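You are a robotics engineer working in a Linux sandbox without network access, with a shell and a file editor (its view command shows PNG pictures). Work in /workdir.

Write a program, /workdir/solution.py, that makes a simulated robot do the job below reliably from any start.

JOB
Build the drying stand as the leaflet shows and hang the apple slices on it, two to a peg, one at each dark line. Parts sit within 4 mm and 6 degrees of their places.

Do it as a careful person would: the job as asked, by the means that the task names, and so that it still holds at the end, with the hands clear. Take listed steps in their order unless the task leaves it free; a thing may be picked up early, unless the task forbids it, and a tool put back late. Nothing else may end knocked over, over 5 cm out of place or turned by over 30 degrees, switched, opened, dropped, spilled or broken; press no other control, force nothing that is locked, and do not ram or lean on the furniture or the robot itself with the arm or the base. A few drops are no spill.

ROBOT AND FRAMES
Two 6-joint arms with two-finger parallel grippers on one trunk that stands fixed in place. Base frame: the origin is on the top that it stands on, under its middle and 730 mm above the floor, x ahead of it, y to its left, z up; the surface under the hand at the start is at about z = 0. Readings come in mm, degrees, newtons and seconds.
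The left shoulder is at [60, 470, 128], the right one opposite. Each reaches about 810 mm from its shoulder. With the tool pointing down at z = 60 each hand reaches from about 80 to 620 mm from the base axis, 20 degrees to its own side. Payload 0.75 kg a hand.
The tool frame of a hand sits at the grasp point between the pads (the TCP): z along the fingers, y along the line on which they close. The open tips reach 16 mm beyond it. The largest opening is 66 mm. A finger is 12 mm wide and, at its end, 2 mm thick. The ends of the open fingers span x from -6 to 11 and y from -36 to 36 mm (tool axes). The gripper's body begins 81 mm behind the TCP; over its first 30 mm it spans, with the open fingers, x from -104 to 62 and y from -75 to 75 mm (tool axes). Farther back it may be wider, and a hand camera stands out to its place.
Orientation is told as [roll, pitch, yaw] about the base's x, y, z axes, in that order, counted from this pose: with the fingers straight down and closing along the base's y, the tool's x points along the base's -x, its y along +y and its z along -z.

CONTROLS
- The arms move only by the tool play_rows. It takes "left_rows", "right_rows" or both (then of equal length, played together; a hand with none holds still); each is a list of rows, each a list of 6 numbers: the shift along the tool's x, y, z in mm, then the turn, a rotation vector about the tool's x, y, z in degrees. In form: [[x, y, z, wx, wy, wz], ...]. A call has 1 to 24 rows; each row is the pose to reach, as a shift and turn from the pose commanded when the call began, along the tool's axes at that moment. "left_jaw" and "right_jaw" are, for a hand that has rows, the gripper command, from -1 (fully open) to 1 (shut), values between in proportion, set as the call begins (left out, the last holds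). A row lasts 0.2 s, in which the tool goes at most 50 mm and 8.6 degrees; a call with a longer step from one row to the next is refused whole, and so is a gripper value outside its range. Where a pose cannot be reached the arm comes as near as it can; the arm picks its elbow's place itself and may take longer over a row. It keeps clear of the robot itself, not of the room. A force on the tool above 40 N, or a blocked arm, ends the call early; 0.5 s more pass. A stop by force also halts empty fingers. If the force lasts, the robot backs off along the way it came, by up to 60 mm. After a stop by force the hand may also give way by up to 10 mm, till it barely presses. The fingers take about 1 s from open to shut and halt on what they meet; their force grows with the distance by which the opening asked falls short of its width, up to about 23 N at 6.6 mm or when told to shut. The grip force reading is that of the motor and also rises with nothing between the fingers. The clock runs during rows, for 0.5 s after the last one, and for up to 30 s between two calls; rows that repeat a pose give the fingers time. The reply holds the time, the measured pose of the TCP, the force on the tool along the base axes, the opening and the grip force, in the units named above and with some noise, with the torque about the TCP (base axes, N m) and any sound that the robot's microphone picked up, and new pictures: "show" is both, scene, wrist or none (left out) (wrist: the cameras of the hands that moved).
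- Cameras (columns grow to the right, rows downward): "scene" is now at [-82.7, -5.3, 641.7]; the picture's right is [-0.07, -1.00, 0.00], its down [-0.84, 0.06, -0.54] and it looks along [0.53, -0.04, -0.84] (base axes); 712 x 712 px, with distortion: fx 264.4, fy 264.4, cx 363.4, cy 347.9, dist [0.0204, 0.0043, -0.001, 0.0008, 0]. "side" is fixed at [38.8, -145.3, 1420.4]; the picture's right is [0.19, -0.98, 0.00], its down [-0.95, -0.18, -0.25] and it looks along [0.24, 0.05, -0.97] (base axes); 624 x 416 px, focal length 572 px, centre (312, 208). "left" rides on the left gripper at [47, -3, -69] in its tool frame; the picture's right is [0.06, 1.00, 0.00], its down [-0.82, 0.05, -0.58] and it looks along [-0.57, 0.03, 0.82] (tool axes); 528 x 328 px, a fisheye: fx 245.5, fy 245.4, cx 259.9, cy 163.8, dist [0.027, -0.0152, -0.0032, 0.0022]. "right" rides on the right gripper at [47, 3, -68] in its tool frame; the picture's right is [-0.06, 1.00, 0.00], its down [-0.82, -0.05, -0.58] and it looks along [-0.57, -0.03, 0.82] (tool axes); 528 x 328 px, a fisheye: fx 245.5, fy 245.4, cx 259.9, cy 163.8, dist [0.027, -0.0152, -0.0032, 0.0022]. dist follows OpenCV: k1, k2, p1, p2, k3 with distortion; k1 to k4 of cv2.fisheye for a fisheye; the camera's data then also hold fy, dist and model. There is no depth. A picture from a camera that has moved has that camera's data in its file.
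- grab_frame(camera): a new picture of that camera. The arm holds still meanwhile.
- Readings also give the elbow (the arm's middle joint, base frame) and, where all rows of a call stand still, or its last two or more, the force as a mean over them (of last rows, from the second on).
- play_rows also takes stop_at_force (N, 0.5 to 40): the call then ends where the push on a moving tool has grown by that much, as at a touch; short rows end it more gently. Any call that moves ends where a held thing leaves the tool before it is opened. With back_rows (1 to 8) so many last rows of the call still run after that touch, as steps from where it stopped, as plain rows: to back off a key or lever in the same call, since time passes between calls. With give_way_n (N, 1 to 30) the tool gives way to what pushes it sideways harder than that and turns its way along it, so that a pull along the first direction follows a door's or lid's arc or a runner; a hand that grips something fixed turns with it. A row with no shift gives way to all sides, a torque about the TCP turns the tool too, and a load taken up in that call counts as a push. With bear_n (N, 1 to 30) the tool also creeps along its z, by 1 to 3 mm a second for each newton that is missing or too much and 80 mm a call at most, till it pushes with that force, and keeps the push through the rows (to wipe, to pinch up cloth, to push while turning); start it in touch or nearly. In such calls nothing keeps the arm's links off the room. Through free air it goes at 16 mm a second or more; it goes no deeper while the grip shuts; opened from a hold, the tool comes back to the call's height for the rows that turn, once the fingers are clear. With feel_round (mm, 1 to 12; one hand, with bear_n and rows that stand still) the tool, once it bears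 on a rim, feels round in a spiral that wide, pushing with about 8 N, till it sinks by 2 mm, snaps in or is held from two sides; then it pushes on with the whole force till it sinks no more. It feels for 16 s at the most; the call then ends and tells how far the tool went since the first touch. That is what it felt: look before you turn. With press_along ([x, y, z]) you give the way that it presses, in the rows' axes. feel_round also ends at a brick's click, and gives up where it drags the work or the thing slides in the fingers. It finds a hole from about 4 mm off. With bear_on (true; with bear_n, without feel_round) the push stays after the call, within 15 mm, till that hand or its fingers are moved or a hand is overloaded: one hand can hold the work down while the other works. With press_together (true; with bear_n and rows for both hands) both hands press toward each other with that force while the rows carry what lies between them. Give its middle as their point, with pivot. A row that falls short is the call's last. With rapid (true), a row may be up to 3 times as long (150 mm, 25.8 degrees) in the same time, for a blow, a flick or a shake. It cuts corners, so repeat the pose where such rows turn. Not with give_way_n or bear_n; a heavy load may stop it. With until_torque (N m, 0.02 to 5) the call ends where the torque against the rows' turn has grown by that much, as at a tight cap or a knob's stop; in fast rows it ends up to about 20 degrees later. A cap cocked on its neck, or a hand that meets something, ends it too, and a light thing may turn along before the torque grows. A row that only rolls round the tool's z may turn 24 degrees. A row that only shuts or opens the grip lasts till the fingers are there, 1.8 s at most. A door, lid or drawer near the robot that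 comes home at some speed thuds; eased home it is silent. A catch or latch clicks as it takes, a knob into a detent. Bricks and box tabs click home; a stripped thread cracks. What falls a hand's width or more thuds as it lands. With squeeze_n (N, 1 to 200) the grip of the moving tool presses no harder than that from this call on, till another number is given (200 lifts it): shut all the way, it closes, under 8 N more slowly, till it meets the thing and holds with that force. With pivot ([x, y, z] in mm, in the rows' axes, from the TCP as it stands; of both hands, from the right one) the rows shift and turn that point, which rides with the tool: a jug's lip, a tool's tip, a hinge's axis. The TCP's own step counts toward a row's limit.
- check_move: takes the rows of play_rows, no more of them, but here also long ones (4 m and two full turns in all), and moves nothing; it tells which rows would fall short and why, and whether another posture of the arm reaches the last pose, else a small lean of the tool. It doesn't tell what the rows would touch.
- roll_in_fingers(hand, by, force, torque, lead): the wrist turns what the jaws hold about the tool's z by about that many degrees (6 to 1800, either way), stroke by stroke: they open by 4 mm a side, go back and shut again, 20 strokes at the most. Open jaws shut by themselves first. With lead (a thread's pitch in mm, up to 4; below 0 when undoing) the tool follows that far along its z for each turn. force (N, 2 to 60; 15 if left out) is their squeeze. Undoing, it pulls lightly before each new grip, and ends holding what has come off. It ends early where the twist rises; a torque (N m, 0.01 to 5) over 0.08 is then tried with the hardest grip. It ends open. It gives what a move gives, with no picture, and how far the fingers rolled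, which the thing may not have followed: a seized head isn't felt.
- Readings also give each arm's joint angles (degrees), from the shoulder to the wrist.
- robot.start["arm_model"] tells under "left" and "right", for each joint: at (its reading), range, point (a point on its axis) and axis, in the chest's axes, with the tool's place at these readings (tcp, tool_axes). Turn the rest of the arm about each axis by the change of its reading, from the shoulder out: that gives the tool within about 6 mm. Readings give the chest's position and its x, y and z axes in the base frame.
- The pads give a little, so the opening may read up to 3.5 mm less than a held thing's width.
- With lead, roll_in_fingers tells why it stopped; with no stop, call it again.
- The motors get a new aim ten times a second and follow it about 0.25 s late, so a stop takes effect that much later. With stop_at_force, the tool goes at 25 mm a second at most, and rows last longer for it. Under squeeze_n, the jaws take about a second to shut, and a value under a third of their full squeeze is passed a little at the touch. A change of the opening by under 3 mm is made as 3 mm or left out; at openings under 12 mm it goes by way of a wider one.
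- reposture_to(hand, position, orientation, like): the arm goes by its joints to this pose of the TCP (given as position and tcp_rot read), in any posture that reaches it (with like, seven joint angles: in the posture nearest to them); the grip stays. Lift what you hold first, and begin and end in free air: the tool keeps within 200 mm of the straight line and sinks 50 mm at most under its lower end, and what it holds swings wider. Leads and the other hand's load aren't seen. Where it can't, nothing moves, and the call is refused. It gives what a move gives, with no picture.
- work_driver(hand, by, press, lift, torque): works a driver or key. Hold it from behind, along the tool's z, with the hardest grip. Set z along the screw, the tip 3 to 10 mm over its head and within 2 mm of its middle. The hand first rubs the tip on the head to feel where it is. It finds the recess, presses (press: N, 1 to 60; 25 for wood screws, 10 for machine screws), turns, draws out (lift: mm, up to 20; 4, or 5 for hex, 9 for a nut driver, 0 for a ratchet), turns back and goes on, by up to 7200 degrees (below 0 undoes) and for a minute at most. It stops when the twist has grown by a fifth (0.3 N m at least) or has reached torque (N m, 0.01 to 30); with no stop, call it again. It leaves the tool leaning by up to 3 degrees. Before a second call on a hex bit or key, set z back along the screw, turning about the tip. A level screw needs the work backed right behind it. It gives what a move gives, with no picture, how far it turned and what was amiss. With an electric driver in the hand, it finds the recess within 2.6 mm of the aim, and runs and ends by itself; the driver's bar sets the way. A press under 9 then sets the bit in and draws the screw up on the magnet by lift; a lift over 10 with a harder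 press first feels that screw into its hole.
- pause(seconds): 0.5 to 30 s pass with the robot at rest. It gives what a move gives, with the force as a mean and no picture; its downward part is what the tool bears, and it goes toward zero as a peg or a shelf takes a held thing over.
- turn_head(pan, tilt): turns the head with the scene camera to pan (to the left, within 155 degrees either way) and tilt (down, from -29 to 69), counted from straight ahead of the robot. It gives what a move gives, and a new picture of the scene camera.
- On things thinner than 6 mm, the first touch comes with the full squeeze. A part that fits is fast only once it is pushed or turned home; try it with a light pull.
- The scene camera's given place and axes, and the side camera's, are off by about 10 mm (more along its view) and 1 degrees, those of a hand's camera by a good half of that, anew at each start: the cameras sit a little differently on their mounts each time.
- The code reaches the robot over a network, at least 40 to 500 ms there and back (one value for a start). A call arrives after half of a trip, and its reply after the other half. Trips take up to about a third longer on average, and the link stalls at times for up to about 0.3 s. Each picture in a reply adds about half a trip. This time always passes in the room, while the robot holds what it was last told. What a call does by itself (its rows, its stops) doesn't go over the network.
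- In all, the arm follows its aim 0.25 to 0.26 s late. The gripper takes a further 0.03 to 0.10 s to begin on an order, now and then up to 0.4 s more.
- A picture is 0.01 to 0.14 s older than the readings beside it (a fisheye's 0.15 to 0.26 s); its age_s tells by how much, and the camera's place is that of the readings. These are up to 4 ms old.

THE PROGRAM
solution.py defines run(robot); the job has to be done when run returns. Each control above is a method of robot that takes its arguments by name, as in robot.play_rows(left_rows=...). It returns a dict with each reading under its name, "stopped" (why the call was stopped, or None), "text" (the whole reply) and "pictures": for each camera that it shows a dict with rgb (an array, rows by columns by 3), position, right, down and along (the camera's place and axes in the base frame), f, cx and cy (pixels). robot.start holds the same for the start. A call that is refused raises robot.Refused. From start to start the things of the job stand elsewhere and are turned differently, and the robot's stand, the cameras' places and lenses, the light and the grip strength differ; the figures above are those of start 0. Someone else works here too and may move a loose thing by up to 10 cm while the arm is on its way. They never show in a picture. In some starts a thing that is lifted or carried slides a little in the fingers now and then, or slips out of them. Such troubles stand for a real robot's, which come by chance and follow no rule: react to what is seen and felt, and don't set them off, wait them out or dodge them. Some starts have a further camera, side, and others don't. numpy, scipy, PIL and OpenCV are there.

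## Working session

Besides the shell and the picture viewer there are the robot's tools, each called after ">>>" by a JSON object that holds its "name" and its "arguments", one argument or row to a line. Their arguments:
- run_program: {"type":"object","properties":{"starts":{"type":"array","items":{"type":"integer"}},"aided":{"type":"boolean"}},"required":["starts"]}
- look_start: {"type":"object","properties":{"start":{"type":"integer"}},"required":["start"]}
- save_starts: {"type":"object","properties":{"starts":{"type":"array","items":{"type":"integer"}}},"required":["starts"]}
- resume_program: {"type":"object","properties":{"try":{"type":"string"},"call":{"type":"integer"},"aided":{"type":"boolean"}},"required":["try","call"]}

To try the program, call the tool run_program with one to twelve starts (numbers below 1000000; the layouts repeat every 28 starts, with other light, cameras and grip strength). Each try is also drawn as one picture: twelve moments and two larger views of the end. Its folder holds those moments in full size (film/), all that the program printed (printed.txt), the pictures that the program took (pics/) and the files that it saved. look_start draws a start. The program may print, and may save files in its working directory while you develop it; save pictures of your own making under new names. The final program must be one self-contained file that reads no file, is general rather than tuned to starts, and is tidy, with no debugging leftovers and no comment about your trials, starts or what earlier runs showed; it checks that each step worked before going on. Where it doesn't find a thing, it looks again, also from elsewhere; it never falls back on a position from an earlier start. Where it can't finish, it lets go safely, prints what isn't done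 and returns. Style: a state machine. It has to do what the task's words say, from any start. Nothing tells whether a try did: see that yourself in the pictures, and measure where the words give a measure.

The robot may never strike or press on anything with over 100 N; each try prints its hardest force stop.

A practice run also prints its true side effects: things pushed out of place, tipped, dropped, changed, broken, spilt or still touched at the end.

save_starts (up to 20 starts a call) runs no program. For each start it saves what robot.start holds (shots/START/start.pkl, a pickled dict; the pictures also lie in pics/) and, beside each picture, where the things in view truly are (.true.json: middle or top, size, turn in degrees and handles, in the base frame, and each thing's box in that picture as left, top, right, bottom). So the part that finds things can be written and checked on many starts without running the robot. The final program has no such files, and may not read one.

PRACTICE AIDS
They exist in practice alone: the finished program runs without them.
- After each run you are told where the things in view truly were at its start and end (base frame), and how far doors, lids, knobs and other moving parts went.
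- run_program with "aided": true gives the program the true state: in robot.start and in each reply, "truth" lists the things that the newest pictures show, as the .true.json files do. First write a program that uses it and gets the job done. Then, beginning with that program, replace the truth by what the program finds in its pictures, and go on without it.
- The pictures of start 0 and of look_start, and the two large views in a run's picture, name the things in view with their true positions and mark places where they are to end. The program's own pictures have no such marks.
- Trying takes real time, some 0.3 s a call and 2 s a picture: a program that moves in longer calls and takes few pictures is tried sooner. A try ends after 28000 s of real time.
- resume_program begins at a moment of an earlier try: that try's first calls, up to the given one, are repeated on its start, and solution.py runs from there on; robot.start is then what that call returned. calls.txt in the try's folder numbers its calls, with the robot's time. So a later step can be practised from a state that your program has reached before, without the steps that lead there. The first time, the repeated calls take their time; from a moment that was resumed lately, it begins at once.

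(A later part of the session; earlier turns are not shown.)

```bash
cd /workdir; ls; wc -l src/*.py; ls dev
```

```text
__pycache__
dev
mont.py
pics
runs
shots
solution.py
src
src_ctx4
start0
v
   164 src/a_geometry.py
   317 src/b_shapes.py
   199 src/c_vision.py
   197 src/d_world.py
   118 src/e_search.py
    91 src/f_plan.py
   154 src/g_arms.py
   218 src/h_grips.py
   546 src/i_job.py
  2004 total
__pycache__
base.py
cache0.pkl
cache1.pkl
cache10.pkl
cache11.pkl
cache12.pkl
cache13.pkl
cache14.pkl
cache15.pkl
cache16.pkl
cache17.pkl
cache18.pkl
cache19.pkl
cache2.pkl
cache20.pkl
cache21.pkl
cache22.pkl
cache23.pkl
cache24.pkl
cache25.pkl
cache26.pkl
cache27.pkl
cache3.pkl
cache4.pkl
cache5.pkl
cache6.pkl
cache7.pkl
cache8.pkl
cache9.pkl
ck.py
d1.txt
d2.txt
dry.py
dv.py
ed.py
exp_peg.py
hook.py
lay.py
lk.py
res.py
slid.py
sm.py
t1.py
t10.py
t11.py
t12.py
t13.py
t14.py
t15.py
t16.py
t17.py
t18.py
t19.py
t2.py
t20.py
t21.py
t22.py
t22b.py
t3.py
t30.py
t31.py
t4.py
t40.py
t5.py
t6.py
t7.py
t8.py
t9.py
vis.py
```

```bash
cd /workdir; cat src/i_job.py
```

```text
from h_grips import *

# ---------------------------------------------------------------- the job

PARKED = {hand: shift(290, SHOULDER[hand][Y], 320) @ TOOL_DOWN for hand in HANDS}
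SQUEEZE = {"mast": 200, "bar": 200, "peg": 200, "slice": 5}
FOUND_YAWS = {"foot": (0, 180), "rack": (0, 90), "rest": (0, 180), "bar": (0,), "mast": range(0, 180, 30)}
STORED = {"rest": {f"peg{i}": shift(x, 55.4, 27.4) for i, x in enumerate(REST_SLOTS)},
          "rack": {f"slice{i}": shift(x, y, 37.9) for i, (x, y) in enumerate(RACK_SLOTS)}}
STORED_PLAY = {"rest": spread((1.5, 3, 0.3), (0.2, 0.01, 1.2)), "rack": spread((1, 1, 0.3), (2, 0.01, 1))}
SEATED_PLAY = {"mast": spread((0.3, 0.3, 1), (0.7, 0.7, 0.8)), "bar": spread((0.4, 0.3, 0.5), (0.8, 1, 1)),
               "peg": spread((0.2, 1, 0.2), (1.3, 0.01, 1.3)), "slice": spread((0.7, 2, 0.4), (2, 0.01, 2))}
TIPS = {"mast": (0, 0, 0), "bar": (0, 0, -15), "peg": (0, TENON, 0), "slice": (0, 0, 0)}
GRIP_PLAY = spread((1.5, 0.4, 1.5), (1.5, 3, 1.5))
SURE, CERTAIN = 0.75, 0.85
HOME = 1.2
WELL_PLACED, PLACED = (3, 5), (4, 6)

State = enum.Enum("State", "PREPARE SURVEY TOUR CHOOSE PICK DECIDE HAND_OVER BRING LINE_UP PUSH WITHDRAW RELEASE "
                           "CHECK ADJUST SEEK PUT_DOWN INSPECT RECOVER GIVE_UP FINISH DONE")
MOST_VISITS = collections.defaultdict(lambda: 40, {State.RECOVER: 8, State.WITHDRAW: 10, State.HAND_OVER: 5})
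MOST_ADJUSTMENTS = 3


def lying_doubt(seat, shifts, degrees):
    """The covariance, in its own frame, of a thing that lies flat and may be shifted and turned so much."""
    into = adjoint(frame(seat[:3, :3].T))
    return into @ spread((shifts, shifts, 0.1), (0.05, 0.05, degrees)) @ into.T


def remoteness(pose):
    return np.linalg.norm(pose[:3, 3] - SHOULDER["right"])


class Job:
    """The state machine; each state is the method of its name and returns the next state."""

    def __init__(self, robot):
        self.world = World()
        self.body = Body(robot, self.world)
        self.state, self.failed, self.visits = State.PREPARE, None, collections.Counter()
        self.order, self.filled = list(PLACES), {"ground": "foot"}
        self.unchecked, self.lost, self.inspected = [], [], False
        self.goal = self.part = self.origin = self.plan = self.picture = None
        self.hand, self.grip, self.engaged = None, None, False

    def step(self):
        """Runs the current state. Trouble leads to recovery, and too many tries at one place to giving up."""
        self.visits[self.goal, self.state] += 1
        if self.visits[self.goal, self.state] > MOST_VISITS[self.state]:
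            self.state = State.GIVE_UP
        try:
            self.state = getattr(self, self.state.name.lower())()
        except (Trouble, self.body.robot.Refused, np.linalg.LinAlgError) as trouble:
            print(f"Trouble in {self.state.name}: {trouble}")
            self.failed = self.state
            self.state = {State.GIVE_UP: State.FINISH, State.FINISH: State.DONE}.get(self.state, State.RECOVER)

    # ------------------------------------------------------------ seeing

    @property
    def place(self):
        return PLACES[self.goal]

    @property
    def base(self):
        return self.filled[self.place.on]

    def root(self, name):
        return name if self.world.parent[name] in (None, *HANDS) else self.root(self.world.parent[name])

    def unsettle(self, name, share=1):
        """Allows for a thing's having moved: within its play, or a little in the fingers or on the table."""
        world = self.world
        if world.parent[name] in HANDS:
            into = adjoint(inverse(world.seat[name]))
            doubt = into @ GRIP_PLAY @ into.T
        elif world.parent[name] is None:
            doubt = lying_doubt(world.seat[name], 2, 0.7 + 100 / SHAPES[kind_of(name)].size)
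        else:
            doubt = SEATED_PLAY[kind_of(name)]
        world.loosen(name, doubt * share ** 2)

    def shake(self, name, share=1):
        for member in self.world.family(self.root(name)):
            self.unsettle(member, share)

    def look(self, hand, *names):
        """Matches these things, each with all that is joined to it, in a new picture of the hand's camera."""
        world, camera = self.world, hand + " camera"
        self.picture, support = self.body.picture(camera), {}
        for name in names:
            start, best = world.state(), (-1, None, {})
            for share in (0, 1) if kind_of(name) == "slice" and world.parent[name] in HANDS else (0, 1, 3):
                world.restore(start)
                self.shake(name, share)
                found = world.match(camera, self.picture, world.family(self.root(name)))
                best = max(best, (self.evidence(name, found, name != self.part) - 0.06 * share, world.state(), found), key=lambda entry: entry[0])
                if best[0] >= SURE:
                    break
            world.restore(best[1])
            support.update(best[2])
        return support

    def expect(self, hand, *names):
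        """Raises trouble unless each thing shows where it should; for one out of view, what it stands on must."""
        support = self.look(hand, *names)
        for name in names:
            if self.evidence(name, support, name != self.part) < IN_PLACE:
                raise Trouble(f"the {name} is not where it should be")

    def evidence(self, name, support, indirect=True):
        """The support for a thing; if it is out of view and that will do, for the nearest thing that bears it."""
        if name in support or not indirect:
            return support.get(name, 0)
        return self.evidence(self.world.parent[name], support) if self.world.parent[name] else SURE

    def views(self, point, distance, sides):
        """Brings a free hand's camera to look at a point from each side in turn, and yields that hand."""
        for side in sides:
            for hand in sorted(HANDS, key=lambda hand: np.linalg.norm(point - SHOULDER[hand])):
                tool = None if hand == self.hand else plan_view(self.world, hand, point, distance, side)
                if tool is not None:
                    self.park(OTHER[hand])
                    self.body.travel(hand, tool)
                    yield hand
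                    break

    def misplaced(self, goal, limits):
        distance, angle = gap(PLACES[goal].seat, self.world.seat[self.filled[goal]])
        return distance > limits[0] or angle > limits[1]

    def locate(self, hand):
        """The support for the part on its base: at its seat or, if that fits clearly better, along the way in."""
        world, place = self.world, self.place
        support = self.look(hand, self.part).get(self.part, 0)
        if support < CERTAIN and not world.children(self.part):
            start = world.state()
            seats = [shift(*place.out * out) @ place.seat for out in (-9, -4, 4, 8, 12, 17) if out > 0 or place.kind == "slice"]
            other = world.choose(hand + " camera", self.picture, self.part, self.base, seats, SEATED_PLAY[place.kind])
            if other.get(self.part, 0) > min(CERTAIN, max(support + 0.25, IN_PLACE)) and other[self.part] > support + 0.1:
                return other[self.part]
            world.restore(start)
        return support

    def lose(self, name):
        """Notes that a part, and all that it bore, has to be sought."""
        world = self.world
        for member in world.family(name):
            if world.parent[member] not in STORED:
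                world.put(member, None, world.pose(member), spread(1, 1))
            self.filled = {goal: part for goal, part in self.filled.items() if part != member}
            self.lost += [member] * (member not in self.lost)
        self.unchecked = [goal for goal in self.unchecked if goal in self.filled]

    # ------------------------------------------------------------ moving

    def park(self, hand):
        if gap(self.world.pose(hand), PARKED[hand])[0] > 40:
            self.body.travel(hand, PARKED[hand])

    def take(self):
        """Comes up to the part as planned, looking on the way, and shuts the fingers on it."""
        world, body, name, hand, grip = self.world, self.body, self.part, self.plan.hand, self.plan.grip
        hold = self.plan.copy @ grip.pose
        body.grip(hand, grip.opening)
        body.travel(hand, world.pose(name) @ hold @ shift(z=-60))
        self.expect(hand, name)
        body.slide(hand, world.pose(name) @ hold @ shift(z=-25))
        self.expect(hand, name)
        body.slide(hand, world.pose(name) @ hold @ shift(z=-8))
        body.settle(hand, world.pose(name) @ hold, within=(1.5, 1, 1.5))
        body.relax(hand)
        if not self.holds(hand, grip):
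            raise Trouble(f"the fingers missed the {name}")
        self.shake(name, 0.5)
        world.put(name, hand, inverse(grip.pose), np.zeros((6, 6)))
        self.unsettle(name)
        self.hand, self.grip, self.inspected = hand, grip, False

    def holds(self, hand, grip):
        """Shuts the fingers and tells whether they stop at the part's width."""
        for _ in range(2):
            self.body.grip(hand, 0, SQUEEZE[kind_of(self.part)])
        return -4 < self.world.opening[hand] - grip.width < 3

    def let_go(self, parent, seat, doubt):
        """Opens the fingers, takes it that the part now sits so, and backs off."""
        hand = self.hand
        self.body.relax(hand)
        self.body.grip(hand, self.grip.opening)
        self.world.put(self.part, parent, seat, doubt)
        self.hand, self.engaged = None, False
        self.body.slide(hand, self.world.pose(hand) @ shift(z=-60))

    def aim(self, out):
        """The tool pose that holds the part so far out from its seat."""
        return (self.world.pose(self.base) @ way_in(self.place, self.plan.copy, self.plan.slant, out)
                @ inverse(self.world.seat[self.part]))

    def remaining(self):
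        """How far the part still is from its seat, along the way in."""
        return (inverse(self.world.pose(self.base)) @ self.world.pose(self.part) - self.place.seat)[:3, 3] @ self.place.out

    def settle(self, out):
        tip = self.world.seat[self.part] @ inverse(self.plan.copy) @ shift(*TIPS[self.place.kind])
        self.body.settle(self.hand, self.aim(out), tip, (1.3 if self.place.kind == "slice" else 0.6) + abs(self.place.out))

    def gauge(self):
        """Looks how far out the part still is after it has touched its place."""
        self.shake(self.base)
        self.unsettle(self.part, 0.3)
        self.expect(self.hand, self.base, self.part)
        return self.remaining()

    def wiggle(self, tool):
        """Circles the pushed part about the way in, and twists a peg as far as the arm may, to free it from the rim."""
        world, seat = self.world, self.world.seat[self.part] @ inverse(self.plan.copy)
        across, postures = np.cross(self.place.out, (1, 0, 0)), []
        for phase in np.linspace(0, 4 * np.pi, 25):
            size = min(phase, 4 * np.pi - phase, 2) / 2
            sway = shift(*1.5 * size * (np.cos(phase) * across + (np.sin(phase), 0, 0)))
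            for degrees in (10, 6, 3, 0) if self.place.kind == "peg" else (0,):
                joints = world.joints_for(self.hand, tool @ seat @ sway @ turn(Y, degrees * DEG * np.sin(phase / 2))
                                          @ inverse(seat))
                if leeway(joints) > 3:
                    break
            postures.append(joints)
        self.body.follow(self.hand, postures, 12 if self.place.kind == "peg" else 2, False)

    # ------------------------------------------------------------ states: getting to know the table

    def prepare(self):
        """Learns where each hand's camera sits from the fingers in its picture, and clears the head's view."""
        world, body, start = self.world, self.body, self.body.robot.start
        world.put("scene", "head", np.eye(4), HEAD_MOUNT)
        for hand in HANDS:
            picture = Picture(start["pictures"][hand])
            world.put(hand + " camera", hand, inverse(read_tool(start, hand)) @ picture.pose, CAMERA_MOUNT)
            world.match(hand + " camera", picture, [hand])
        for hand in HANDS:
            body.anchor(hand, solve(hand, shift(*world.pose(hand)[:2, 3], PARKED[hand][Z, 3]) @ TOOL_DOWN))
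            body.slide(hand, PARKED[hand], 40)
        body.robot.turn_head(pan=0, tilt=63)
        return State.SURVEY

    def survey(self):
        """Finds, from the head, all that is not known yet or has been moved."""
        world, picture = self.world, self.body.picture("scene")
        astray = [name for name in FOUND_YAWS if name not in world.seat or world.parent[name] is None
                  and world.match("scene", picture, world.family(name)).get(name, 1) < IN_PLACE]
        for name in {"mast", "bar"} & {*astray} & {*world.seat}:
            astray.remove(name)
            self.lose(name)
        search = Search(picture, world.pose("scene"))
        outline = search.table_outline()
        search.keep_to(outline)
        if "leaflet" not in world.seat:
            world.table = outline
            world.put("leaflet", None, search.leaflet(), spread(1, 1))
        search.blank(world, [name for name in world.things() if self.root(name) not in astray + self.lost])
        for name in astray:
            old = world.seat.get(name)
            found = find([search], name, LYING[name][:1])
            if not found:
                raise Trouble(f"the {name} is nowhere to be seen")
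            seats = [found[0] @ turn(Z, yaw * DEG) for yaw in FOUND_YAWS[name]]
            if old is not None:
                seats = [min(seats + [seat @ HALF_TURNS[1] for seat in seats], key=lambda seat: gap(old, seat)[1])]
            for child, seat in STORED.get(name, {}).items() if old is None else ():
                world.put(child, name, seat, STORED_PLAY[name])
            world.choose("scene", picture, name, None, seats, lying_doubt(found[0], 20, 12 if name == "mast" else 3))
            search.eye = world.pose("scene")
            search.blank(world, world.family(name))
        return State.CHOOSE if self.goal else State.TOUR

    def tour(self):
        """Looks at the things from close by, which also teaches the arms' errors."""
        world, body = self.world, self.body
        for hand, sights in (("left", ("rest", "foot", "rest")), ("right", ("rack", "foot", "bar", "foot"))):
            for number, name in enumerate(sights):
                point = world.pose(name)[:3, 3] + 20 * UP
                side = unit(SHOULDER[hand] - point) * (0.6, 0.6, 0) + UP + turn(Z, 2.0 * number)[:3, 0] * 0.5
                tool = plan_view(world, hand, point, 230 if number else 320, side)
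                if tool is not None:
                    body.travel(hand, tool)
                    picture = body.picture(hand + " camera")
                    if not number:
                        seat = world.seat[name]
                        world.choose(hand + " camera", picture, name, None,
                                     [seat @ turn(Z, yaw * DEG) for yaw in FOUND_YAWS[name]], lying_doubt(seat, 8, 2))
                    for other in dict.fromkeys((name, *FOUND_YAWS)):
                        if number or other != name:
                            world.match(hand + " camera", picture, world.family(other))
                    picture.hidden[:] = 0
                    world.match(hand + " camera", picture, [hand])
            self.park(hand)
        self.order = working_order(world.pose("foot"))
        return State.CHOOSE

    # ------------------------------------------------------------ states: one part after the other

    def choose(self):
        world = self.world
        if self.hand:
            return State.DECIDE
        if self.unchecked or self.lost:
            return State.CHECK if self.unchecked else State.SEEK
        for self.goal in self.order:
            if self.goal not in self.filled:
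                return State.PICK
        return State.FINISH if self.inspected else State.INSPECT

    def pick(self):
        """Lifts the nearest spare part that can be brought to the place; strays go first."""
        world = self.world
        spare = [name for name in world.things() if kind_of(name) == self.place.kind and name not in self.filled.values()]
        for name in sorted(spare, key=lambda name: (world.parent[name] in STORED, remoteness(world.pose(name)))):
            self.part, self.plan = name, plan_picking(world, name, self.place, world.pose(self.base))
            if np.isfinite(self.plan.cost):
                break
        else:
            raise Trouble(f"no hand can bring a {self.place.kind} to the {self.goal}")
        self.park(OTHER[self.plan.hand])
        self.take()
        self.origin = world.pose(self.part)
        self.body.slide(self.hand, shift(z=LIFT) @ world.pose(self.hand))
        self.expect(self.hand, self.part)
        return State.DECIDE

    def decide(self):
        world = self.world
        self.grip = self.grip._replace(pose=inverse(world.seat[self.part]))
        self.plan = plan_putting(world, self.hand, self.part, self.grip, self.place, world.pose(self.base))
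        if np.isinf(self.plan.cost):
            return State.PUT_DOWN
        return State.BRING if self.plan.hand == self.hand else State.HAND_OVER

    def hand_over(self):
        world, body, giver, held = self.world, self.body, self.hand, self.grip
        meeting = plan_meeting(world, giver, self.part, held, self.plan.grip)
        if meeting is None:
            return State.PUT_DOWN
        body.travel(giver, meeting[0])
        body.relax(giver)
        self.unsettle(self.part, 0.5)
        self.expect(giver, self.part)
        self.plan = self.plan._replace(copy=meeting[1])
        self.take()
        body.grip(giver, held.opening)
        body.slide(giver, world.pose(giver) @ shift(z=-60))
        self.park(giver)
        self.expect(self.hand, self.part)
        return State.DECIDE

    def bring(self):
        self.body.travel(self.hand, self.aim(self.place.depth + STAND_OFF))
        self.unsettle(self.part, 0.5 if self.place.kind == "slice" else 1)
        self.expect(self.hand, self.base, self.part)
        return State.LINE_UP

    def line_up(self):
        self.body.slide(self.hand, self.aim(self.place.depth + 7))
        for out in (4, 3):
            self.unsettle(self.part, 0.2)
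            self.expect(self.hand, self.base, self.part)
            self.settle(self.place.depth + out)
        self.engaged = True
        return State.PUSH

    def push(self):
        """Threads a slice on to its line. Any other part goes in by one stroke, and the camera tells how far it got."""
        body, hand, place = self.body, self.hand, self.place
        if place.kind == "slice":
            body.slide(hand, self.aim(6), 8)
            self.gauge()
            self.settle(0)
            return State.RELEASE
        before = self.remaining()
        target = max(before - (19 if place.kind == "peg" else 13), -3)
        tool = self.aim(target)
        body.slide(hand, tool, 4, False)
        after = self.gauge()
        if after > max(target + 4, HOME):
            self.wiggle(tool)
            after = self.gauge()
        if HOME < after < min(before - 1, place.depth - 5):
            return State.PUSH
        return State.RELEASE if after < 9 else State.WITHDRAW

    def withdraw(self):
        """Draws the part straight back for a new try, but lets go of one that is well in and will stay or sink home."""
        body, hand, place, out = self.body, self.hand, self.place, self.remaining()
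        if out < place.depth - 13 and (place.out[Z] or self.failed is State.WITHDRAW):
            self.failed = None
            return State.RELEASE
        self.engaged = out < place.depth - 13
        way = self.world.pose(self.base)[:3, :3] @ place.out * max(place.depth + 14 - out, 14)
        body.relax(hand)
        body.slide(hand, shift(*way) @ self.world.pose(hand), 8, False)
        self.engaged = False
        self.gauge()
        return State.DECIDE

    def release(self):
        hand, place, out = self.hand, self.place, self.remaining()
        if place.kind == "slice" and self.failed is not State.RELEASE:
            self.body.slide(hand, shift(z=-HANG) @ self.world.true_tool(hand, self.body.drives[hand].aim), 4)
        self.filled[self.goal], self.failed = self.part, None
        self.unchecked.append(self.goal)
        self.shake(self.base)
        self.let_go(self.base, shift(*place.out * out * (place.out[Z] == 0)) @ place.seat,
                    SEATED_PLAY[place.kind] + spread(out * place.out[Z] * UP, 0))
        if self.locate(hand) >= IN_PLACE and not self.misplaced(self.goal, WELL_PLACED):
            self.unchecked.pop()
        return State.CHOOSE

    def check(self):
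        """Looks from other sides at a part that did not show at its place."""
        world, self.goal = self.world, self.unchecked[0]
        self.part, pose = self.filled[self.goal], world.pose(self.base) @ self.place.seat
        middle, sightings = carry(pose, [SHAPES[self.place.kind].middle])[0], []
        sides = [pose[:3, :3] @ side for side in ((0.8, -0.5, 1), (-0.8, -0.5, 1), (0, -0.2, 1))]
        for hand in self.views(middle, 190, sides):
            world.put(self.part, self.base, self.place.seat, SEATED_PLAY[self.place.kind] * 2)
            support = self.locate(hand)
            if support >= IN_PLACE:
                sightings.append((support, self.misplaced(self.goal, WELL_PLACED), world.seat[self.part]))
                if support >= CERTAIN and not sightings[-1][1]:
                    break
        self.unchecked.pop(0)
        if not sightings:
            self.lose(self.part)
            return State.CHOOSE
        _, misplaced, seat = max(sightings, key=lambda sighting: sighting[0] - 0.08 * sighting[1])
        world.put(self.part, self.base, seat, SEATED_PLAY[self.place.kind])
        mendable = not world.children(self.part) and self.visits[self.goal, State.ADJUST] < MOST_ADJUSTMENTS
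        return State.ADJUST if misplaced and mendable else State.CHOOSE

    def adjust(self):
        """Takes a part again where it sits, to bring it right home."""
        self.plan = plan_retaking(self.world, self.part, self.place, self.world.pose(self.base))
        if np.isinf(self.plan.cost):
            return State.CHOOSE
        self.unchecked.append(self.goal)
        self.park(OTHER[self.plan.hand])
        self.take()
        del self.filled[self.unchecked.pop()]
        self.engaged = True
        self.gauge()
        return State.PUSH

    def inspect(self):
        """Looks the whole stand over; parts that don't show at their places get a closer check."""
        pose, seen = self.world.pose("bar"), set()
        for hand in self.views(carry(pose, [(0, -60, 0)])[0], 280, [pose[:3, :3] @ (x, -0.5, 1) for x in (-0.5, 0.5)]):
            self.shake("bar", 0.5)
            seen |= {name for name, share in self.look(hand, "bar").items() if share >= IN_PLACE}
        self.unchecked = [goal for goal in self.order if self.filled[goal] not in seen or self.misplaced(goal, WELL_PLACED)]
        self.inspected = True
        return State.CHOOSE

    # ------------------------------------------------------------ states: when something has gone wrong

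    def recover(self):
        """Finds out what the fingers still hold, and gets both hands clear."""
        world, body = self.world, self.body
        for hand in HANDS:
            body.relax(hand)
        if self.hand and not self.holds(self.hand, self.grip):
            pose = world.pose(self.part)
            world.put(self.part, None, shift(z=self.origin[Z, 3] - pose[Z, 3]) @ pose, spread(1, 1))
            self.hand, self.engaged = None, False
        if self.engaged:
            return State.RELEASE if self.failed is State.RELEASE else State.WITHDRAW
        if not self.hand and self.part and self.part not in self.filled.values():
            self.lose(self.part)
        for hand in sorted(HANDS, key=lambda hand: hand == self.hand):
            if hand != self.hand:
                body.grip(hand, min(max(world.opening[hand], 16) + 8, OPEN))
                if Space(world, hand, world.opening[hand]).clearance(solve(hand, world.pose(hand))) < TRAVEL_MARGIN:
                    body.slide(hand, world.pose(hand) @ shift(z=-50))
            self.park(hand)
        if self.hand:
            self.unsettle(self.part, 2)
            if self.look(self.hand, self.part).get(self.part, 0) < IN_PLACE:
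                return State.PUT_DOWN
        return State.SURVEY

    def seek(self):
        """Looks from three sides for a lost part: where it was last, then wherever the head sees its like."""
        world, name = self.world, self.lost[0]
        kind, known = kind_of(name), [other for other in world.things() if other not in self.lost]
        for hand in HANDS:
            self.park(hand)
        overview = Search(self.body.picture("scene"), world.pose("scene"))
        overview.keep_to(world.table)
        overview.blank(world, known, kind)
        for guess in [world.pose(name)] + find([overview], kind, LYING[kind], 3):
            spot, searches = carry(guess, [SHAPES[kind].middle])[0], []
            sides = (turn(Z, RANDOM.uniform(0, 2) + np.array([0, 2.1, 4.2])) @ (0.55, 0, 1, 0))[:, :3]
            for hand in self.views(spot, 200 + 1.3 * SHAPES[kind].size, sides):
                self.look(hand, *STORED, "foot")
                searches.append(Search(self.picture, world.pose(hand + " camera")))
                searches[-1].keep_to(world.table)
                searches[-1].blank(world, known, kind)
            if len(searches) > 1 and self.identify(hand, name, searches):
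                self.lost.remove(name)
                return State.CHOOSE
        raise Trouble(f"the {name} is nowhere to be seen")

    def identify(self, hand, name, searches):
        return False

    def put_down(self):
        """Sets the held part down, where it came from or on a free spot, to be taken anew."""
        world, body, hand = self.world, self.body, self.hand
        pose = plan_laying(world, hand, self.part, self.grip, self.origin)
        if pose is None:
            raise Trouble(f"there is no place to put the {self.part} down")
        tool = pose @ inverse(world.seat[self.part])
        body.travel(hand, shift(z=LIFT) @ tool)
        body.settle(hand, shift(z=15) @ tool)
        body.slide(hand, tool, 4)
        self.let_go(None, pose, spread(1, 1))
        self.lose(self.part)
        return State.CHOOSE

    def give_up(self):
        if self.hand:
            self.release() if self.engaged else self.put_down()
        return State.FINISH

    def finish(self):
        undone = [goal for goal in self.order
                  if goal not in self.filled or goal in self.unchecked or self.misplaced(goal, PLACED)]
        print("Not done: " + ", ".join(undone) if undone else "The stand is built and all slices hang at their lines.")
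        for hand in HANDS:
            self.park(hand)
        return State.DONE


def run(robot):
    job = Job(robot)
    while job.state is not State.DONE:
        job.step()
```

```bash
cd /workdir; cat src/a_geometry.py src/c_vision.py
```

```text
"""Builds the apple drying stand and hangs the slices on it.

Lengths are in mm, angles in radians unless named otherwise, poses are 4x4 matrices.
The cameras match edge models of the parts; a Kalman filter turns the matches into the poses
of the parts and the errors of the arms and cameras; a state machine plans and makes the moves.
"""
import collections
import enum
import functools
import itertools

import cv2
import numpy as np
from scipy.sparse.csgraph import dijkstra
from scipy.spatial import cKDTree
from scipy.spatial.transform import Rotation

# ---------------------------------------------------------------- geometry

X, Y, Z = 0, 1, 2
DEG = np.pi / 180
RANDOM = np.random.default_rng(1)


def frame(rotation=np.eye(3), position=(0, 0, 0)):
    rotation, position = np.asarray(rotation, float), np.asarray(position, float)
    pose = np.zeros(np.broadcast_shapes(rotation.shape[:-2], position.shape[:-1]) + (4, 4))
    pose[..., :3, :3], pose[..., :3, 3], pose[..., 3, 3] = rotation, position, 1
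    return pose


def shift(x=0, y=0, z=0):
    return frame(position=np.stack(np.broadcast_arrays(x, y, z), -1))


def turn(axis, angle):
    pose = np.zeros(np.shape(angle) + (4, 4)) + np.eye(4)
    a, b = (axis + 1) % 3, (axis + 2) % 3
    pose[..., a, a] = pose[..., b, b] = np.cos(angle)
    pose[..., b, a], pose[..., a, b] = np.sin(angle), -np.sin(angle)
    return pose


def inverse(pose):
    back = np.swapaxes(pose[..., :3, :3], -1, -2)
    return frame(back, -(back @ pose[..., :3, 3:])[..., 0])


def carry(pose, points):
    """The points of a frame, told in the frame that its pose is given in."""
    return np.asarray(points, float) @ np.swapaxes(pose[..., :3, :3], -1, -2) + pose[..., None, :3, 3]


def twist(step):
    """The pose of a shift and a rotation vector."""
    return frame(Rotation.from_rotvec(step[3:]).as_matrix(), step[:3])


def untwist(pose):
    return np.r_[pose[:3, 3], Rotation.from_matrix(pose[:3, :3]).as_rotvec()]


def adjoint(pose):
    """Takes a small twist from the pose's own frame to the outer one."""
    rotation, matrix = pose[:3, :3], np.zeros((6, 6))
    matrix[:3, :3] = matrix[3:, 3:] = rotation
    matrix[:3, 3:] = np.cross(pose[:3, 3], rotation.T).T
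    return matrix


def spread(shifts, degrees):
    """The covariance of a twist with these standard deviations."""
    return np.diag(np.r_[np.ones(3) * shifts, np.ones(3) * degrees * DEG] ** 2)


def gap(a, b):
    """The distance and the angle in degrees between two poses."""
    step = untwist(inverse(a) @ b)
    return np.linalg.norm(step[:3]), np.linalg.norm(step[3:]) / DEG


def between(a, b, step=8, degrees=3):
    """Evenly spaced poses on the straight way from a (left out) to b."""
    whole = untwist(inverse(a) @ b)
    distance, angle = gap(a, b)
    count = int(max(1, np.ceil(distance / step), np.ceil(angle / degrees)))
    return np.array([a @ twist(whole * (i + 1) / count) for i in range(count)])


def unit(vectors):
    return vectors / (np.linalg.norm(vectors, axis=-1, keepdims=True) + 1e-12)


# ---------------------------------------------------------------- arm kinematics

HANDS = ("right", "left")
OTHER = {"right": "left", "left": "right"}
SHOULDER = {"right": np.array([60, -470, 128.0]), "left": np.array([60, 470, 128.0])}
MIRROR = {"right": np.ones(6), "left": np.array([-1, 1, 1, -1, 1, -1.0])}
UPPER_ARM, ELBOW_OFFSET, FOREARM, HAND_LENGTH = 300, 59.55, 300, 199.8
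JOINT_AXES = (Z, Y, Y, X, Y, X)
JOINT_SEATS = (shift(), shift(), shift(ELBOW_OFFSET, 0, UPPER_ARM) @ turn(Y, -np.pi / 2),
               shift(FOREARM), shift(), shift())
TOOL_SEAT = shift(HAND_LENGTH) @ turn(Y, np.pi / 2)
LOWEST = np.array([-150, -95, 24, -170, 12, -170]) * DEG
HIGHEST = np.array([150, 66, 160, 170, 120, 170]) * DEG
TOOL_DOWN = turn(Y, np.pi)


def links(hand, joints):
    """The frames of the six joints and, last, of the tool."""
    pose, frames = shift(*SHOULDER[hand]), []
    for index, (seat, axis) in enumerate(zip(JOINT_SEATS, JOINT_AXES)):
        pose = pose @ seat @ turn(axis, joints[..., index])
        frames.append(pose)
    return frames + [pose @ TOOL_SEAT]


def forward(hand, joints):
    return links(hand, joints)[-1]


def jacobian(hand, joints):
    """The tool's twist, in its own frame, for a turn of each joint."""
    *frames, tool = links(hand, joints)
    back = inverse(tool)
    return np.stack([adjoint(back @ f)[:, 3 + axis] for f, axis in zip(frames, JOINT_AXES)], 1)


def solve(hand, tool):
    """The joint angles for tool poses, with the elbow up and the wrist bent down."""
    wrist = tool[..., :3, 3] - HAND_LENGTH * tool[..., :3, 2] - SHOULDER[hand]
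    upper, lean = np.hypot(UPPER_ARM, ELBOW_OFFSET), np.arctan2(ELBOW_OFFSET, UPPER_ARM)
    cosine = np.clip(((wrist ** 2).sum(-1) - upper ** 2 - FOREARM ** 2) / (2 * upper * FOREARM), -1, 1)
    bend, waist = np.arccos(cosine), np.arctan2(wrist[..., 1], wrist[..., 0])
    lift = (np.arctan2(np.hypot(wrist[..., 0], wrist[..., 1]), wrist[..., 2]) - lean
            - np.arctan2(FOREARM * np.sin(bend), upper + FOREARM * cosine))
    rest = inverse(turn(Z, waist) @ turn(Y, lift + bend + lean - np.pi / 2)) @ tool @ inverse(TOOL_SEAT)
    return np.stack([waist, lift, bend + lean, np.arctan2(rest[..., 1, 0], -rest[..., 2, 0]),
                     np.arccos(np.clip(rest[..., 0, 0], -1, 1)),
                     np.arctan2(rest[..., 0, 1], rest[..., 0, 2])], -1)


def leeway(joints):
    """Degrees to the nearest limit of the joints' working ranges; below zero where out of reach.

    Near full stretch a degree of the elbow gains little reach, and so counts less.
    """
    above, below = (joints - LOWEST) / DEG, (HIGHEST - joints) / DEG
    above[..., 2] *= np.clip(0.25 + above[..., 2] / 80, 0.4, 1)
    return np.minimum(above, below).min(-1)


def sag(hand, joints):
    """How far the arm's weight turns each joint off its command."""
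    *frames, tool = links(hand, joints)
    elbow, wrist = frames[2][:3, 3], frames[3][:3, 3]
    weights = ((2, 8.0, 0.3 * SHOULDER[hand] + 0.7 * elbow), (3, 7.4, (elbow + wrist) / 2),
               (6, 8.8, carry(tool, [(-10, 0, -110)])[0]))
    torque = np.zeros(6)
    for bearers, weight, middle in weights:
        for j in range(bearers):
            torque[j] += frames[j][:3, JOINT_AXES[j]] @ np.cross(middle - frames[j][:3, 3], (0, 0, -weight))
    return torque / 1000 * np.array([0, 0.135, 0.165, 0.6, 0.3, 0]) * DEG
from b_shapes import *

# ---------------------------------------------------------------- pictures and edges

def tint(rgb):
    logs = np.log(rgb + 5)
    return np.stack([logs[..., 0] - logs[..., 1], logs[..., 2] - logs[..., 1],
                     0.4 * np.log((rgb.mean(-1) + 5) / 88)], -1)


def sample(image, pixels):
    """The image's values at these pixels, interpolated."""
    flat = pixels.astype(np.float32).reshape(len(pixels), -1, 2)
    values = cv2.remap(image, flat, None, cv2.INTER_LINEAR, borderMode=cv2.BORDER_REPLICATE)
    return values.reshape(pixels.shape[:-1] + image.shape[2:])


class Picture:
    """A picture with its lens, and a mask of what the robot hides in it."""

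    def __init__(self, data):
        self.rgb = np.asarray(data["rgb"], np.float32)
        self.focal = np.array([data["f"], data.get("fy", data["f"])])
        self.centre = np.array([data["cx"], data["cy"]])
        self.lens = np.array(data.get("dist", np.zeros(5)), float)
        self.fisheye = data.get("model") == "fisheye"
        left, _, right = np.linalg.svd(np.c_[data["right"], data["down"], data["along"]])
        self.pose = frame(left @ right, data["position"])
        self.hidden = np.zeros(self.rgb.shape[:2], np.uint8)
        self.blurred = {}

    def tints(self, blur):
        if blur not in self.blurred:
            self.blurred[blur] = tint(cv2.GaussianBlur(self.rgb, (0, 0), blur)).astype(np.float32)
        return self.blurred[blur]

    def pixels(self, points):
        """Where points of the camera's frame show."""
        k = self.lens
        if self.fisheye:
            radius = np.linalg.norm(points[..., :2], axis=-1, keepdims=True) + 1e-9
            angle = np.arctan2(radius, points[..., 2:])
            flat = points[..., :2] / radius * angle * np.polyval([*k[3::-1], 1], np.minimum(angle, 1.3) ** 2)
        else:
            flat = points[..., :2] / np.maximum(points[..., 2:], 1e-3)
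            square = np.minimum((flat ** 2).sum(-1, keepdims=True), 5)
            flat = (flat * (np.polyval([k[4], k[1], k[0], 1], square) + 2 * (flat @ k[[3, 2]])[..., None])
                    + square * k[[3, 2]])
        return flat * self.focal + self.centre

    def rays(self, pixels):
        flat = (pixels - self.centre) / self.focal
        for _ in range(5):
            size = np.linalg.norm(flat, axis=-1, keepdims=True) + 1e-9
            rays = np.concatenate([flat, size / np.tan(size) if self.fisheye else np.ones_like(size)], -1)
            flat = flat + (pixels - self.pixels(rays)) / self.focal
        return unit(rays)

    def shows(self, points):
        """Which points of the camera's frame lie in the picture, clear of the mask."""
        pixels = self.pixels(points)
        clipped = np.clip(pixels, 4, np.array(self.hidden.shape[::-1]) - 5)
        inside = (points[..., Z] > 8) & (clipped == pixels).all(-1)
        if self.fisheye:
            inside &= np.linalg.norm(pixels - self.centre, axis=-1) < self.hidden.shape[1] / 2 - 12
        return inside & (self.hidden[clipped[..., 1].astype(int), clipped[..., 0].astype(int)] == 0)

    def hide_fingers(self, view, opening):
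        mask = np.zeros_like(self.hidden)
        height, width = mask.shape
        for side, corners in itertools.product((-1, 1), FINGER_HIDES):
            corners = on_finger(corners, side, opening)
            rim = np.concatenate([np.linspace(a, b, 8) for a, b in zip(corners[:-1], corners[1:])])
            rim = self.pixels(carry(view, rim))
            rim = np.r_[rim, [(width / 2 + side * width, 2 * height), (rim[0, 0], 2 * height)]]
            cv2.fillPoly(mask, [rim.astype(np.int32)], 1)
        self.hidden |= cv2.dilate(mask, np.ones((7, 7), np.uint8))


def cast(bodies, rays, shrink=0):
    """For rays of the camera: the depth and the number of the first body met (-1 for none)."""
    depth, first = np.full(len(rays), np.inf), np.full(len(rays), -1)
    for number, (shape, view) in enumerate(bodies):
        middle = carry(view, [shape.middle])[0]
        near = np.nonzero(middle @ middle - np.maximum(rays @ middle, 0) ** 2 < shape.size ** 2)[0]
        if len(near):
            reach = shape.cast(inverse(view)[:3, 3], rays[near] @ view[:3, :3], shrink)
            closer = reach < depth[near]
            depth[near[closer]], first[near[closer]] = reach[closer], number
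    return depth, first


class Edges:
    """The edge points that a picture should show of the first bodies of a list.

    Each has a normal that points out of its colour, the step in tint expected across it,
    and its motion in the picture for a twist of its body.
    """

    def __init__(self, picture, bodies, count):
        self.picture = picture
        parts = [self.project(number, *bodies[number]) for number in range(count)]
        self.body, self.piece, colour, points, self.pixels, self.normal, marked, self.motion = [
            np.concatenate(column) for column in zip(*parts)]
        self.range = np.linalg.norm(points, axis=1)
        clear = cast(bodies, unit(points), 0.25)[0] > self.range - 0.3
        inner, outer = [cast(bodies, picture.rays(self.pixels + side * self.normal))[1] for side in (-1.5, 1.5)]
        flip = ~marked & (inner != self.body)
        self.normal[flip] *= -1
        clear &= ~flip | (outer == self.body)
        beyond = np.where(marked, self.body, np.where(flip, inner, outer))
        self.step = TINTS[colour] - TINTS[np.array([shape.colour for shape, _ in bodies] + [TABLE])[beyond]]
        for name in ("body", "piece", "pixels", "normal", "motion", "range", "step"):
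            setattr(self, name, getattr(self, name)[clear])
        self.contrast = np.linalg.norm(self.step, axis=1)
        self.across = np.einsum("ni,nij->nj", self.normal, self.motion)

    def project(self, number, shape, view):
        points, along, valid = shape.outline(inverse(view)[:3, 3])
        seen, rotation = carry(view, points), view[:3, :3]
        pixels = self.picture.pixels(seen)
        tangent = self.picture.pixels(seen + along @ rotation.T * 0.1) - pixels
        stride = np.maximum(1, np.round(0.25 / (np.linalg.norm(tangent, axis=1) + 1e-6))).astype(int)
        keep = valid & self.picture.shows(seen) & (np.arange(len(points)) % stride == 0)
        points, seen, pixels, inward = points[keep], seen[keep], pixels[keep], shape.inward[keep]
        slide = np.stack([self.picture.pixels(seen + 0.01 * axis) - pixels for axis in rotation.T], 2) / 0.01
        normal = unit(tangent[keep]) @ np.array([[0, 1.0], [-1, 0]])
        normal[np.einsum("ni,nij,nj->n", normal, slide, inward) > 0] *= -1
        return (np.full(len(points), number), shape.piece[keep] + 1000 * number, shape.colours[keep], seen, pixels,
                normal, inward.any(1), np.concatenate([slide, np.cross(points[:, None], slide)], 2))

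    def agreement(self, step):
        """From 0 to 1: how well steps in tint (points, tries, 3) fit the expected ones."""
        signed = np.einsum("nmc,nc->nm", step, self.step) / (0.45 * self.contrast ** 2 + 1e-6)[:, None]
        plain = np.exp(-(step[..., :2] ** 2).sum(-1) / 0.09)
        return np.where(self.contrast[:, None] > 0.1, np.clip(signed, 0, 1), plain)

    def measure(self, reach):
        """The offset along each normal to the best edge within reach, and that edge's strength."""
        steps = np.arange(-reach - 2.5, reach + 2.6, 0.5)
        tangent = self.normal @ np.array([[0, -1.0], [1, 0]])
        grid = (self.pixels[:, None, None] + steps[:, None, None] * self.normal[:, None, None]
                + np.array([-1.5, -0.5, 0.5, 1.5])[:, None] * tangent[:, None, None])
        profile = sample(self.picture.rgb, grid).mean(2)
        slope = np.linalg.norm(profile[:, 6:-2] - profile[:, 2:-6], axis=2)
        tints = tint(profile)
        strength = (slope * self.agreement(tints[:, :-8] - tints[:, 8:]))[:, 1:-1]
        before, at, after, steps = slope[:, :-2], slope[:, 1:-1], slope[:, 2:], steps[5:-5]
        strength = strength * ((at >= before) & (at > after))
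        best = (np.sqrt(strength) * np.exp(-(steps / reach) ** 2)).argmax(1)
        before, at, after, strength = [a[np.arange(len(best)), best] for a in (before, at, after, strength)]
        return steps[best] + np.clip((before - after) / np.minimum(before + after - 2 * at, -1e-6) / 4, -0.3, 0.3), strength

    def crowded(self):
        """Which points have a parallel edge close by that could be taken for them."""
        a, b = cKDTree(self.pixels).query_pairs(5.5, output_type="ndarray").T
        facing = (self.normal[a] * self.normal[b]).sum(1)
        apart = abs(((self.pixels[a] - self.pixels[b]) * self.normal[a]).sum(1))
        close = (abs(facing) > 0.9) & (apart > 0.8) & (apart < 3.5)
        crowded = np.zeros(len(self.pixels), bool)
        for one, other in ((a, b), (b, a)):
            alike = (self.step[one] * self.step[other]).sum(1) * facing > 0.3 * self.contrast[one] ** 2
            crowded[one[close & (alike | (self.contrast[one] < 0.1))]] = True
        return crowded

    def search(self, root):
        """Random search, from coarse to fine, for the bodies' twists; root @ root.T is their covariance."""
        pick = np.nonzero(self.contrast > 0.1)[0]
        pick = pick[::max(1, len(pick) // 200)]
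        if len(pick) < 8:
            return np.zeros(len(root))
        motion = self.motion[pick] @ root.reshape(-1, 6, len(root))[self.body[pick]]
        sizes, ways = np.linalg.eigh(np.einsum("nia,nib->ab", motion, motion) / len(pick))
        sizes, ways = np.sqrt(np.maximum(sizes[-7:], 1e-9)), ways[:, -7:]
        motion, normal = motion @ ways, self.normal[pick, None]
        expected = self.step[pick] / (0.6 * self.contrast[pick, None] ** 2)
        tries = np.r_[[0 * sizes], RANDOM.normal(0, 1.2, (1500, len(sizes)))]
        for scale in (8, 4, 4, 2, 2, 1, 1):
            if scale > sizes[-1]:
                continue
            tints = self.picture.tints(0.4 + 0.5 * scale)
            pixels = self.pixels[pick, None] + np.swapaxes(motion @ tries.T, 1, 2)
            step = sample(tints, pixels - (scale + 0.5) * normal) - sample(tints, pixels + (scale + 0.5) * normal)
            score = np.clip(np.einsum("nmc,nc->nm", step, expected), -0.3, 1).mean(0) - 0.004 * (tries ** 2).sum(1)
            best = tries[np.argsort(-score)[:20]]
            jitter = RANDOM.normal(size=(500, len(sizes))) * np.minimum(0.5, 0.45 * scale / sizes)
            tries = np.r_[best, np.repeat(best, 25, 0) + jitter]
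        return root @ ways @ tries[0]

    def information(self, offset, weight, count):
        """The normal equations for the bodies' twists. Each model edge may be off as a whole by a little."""
        rows = np.zeros((len(offset), count, 6))
        rows[np.arange(len(offset)), self.body] = self.across
        rows = np.c_[rows.reshape(len(offset), -1), offset]
        member = np.unique(self.piece)[:, None] == self.piece
        bias = 0.2 ** 2 + (0.12 * self.picture.focal[0] * member.sum(1) / (member @ self.range)) ** 2
        sums = member @ (rows * weight[:, None])
        normal = rows.T * weight @ rows - sums.T / (1 / bias + member @ weight) @ sums
        return normal[:-1, :-1], normal[:-1, -1]
```

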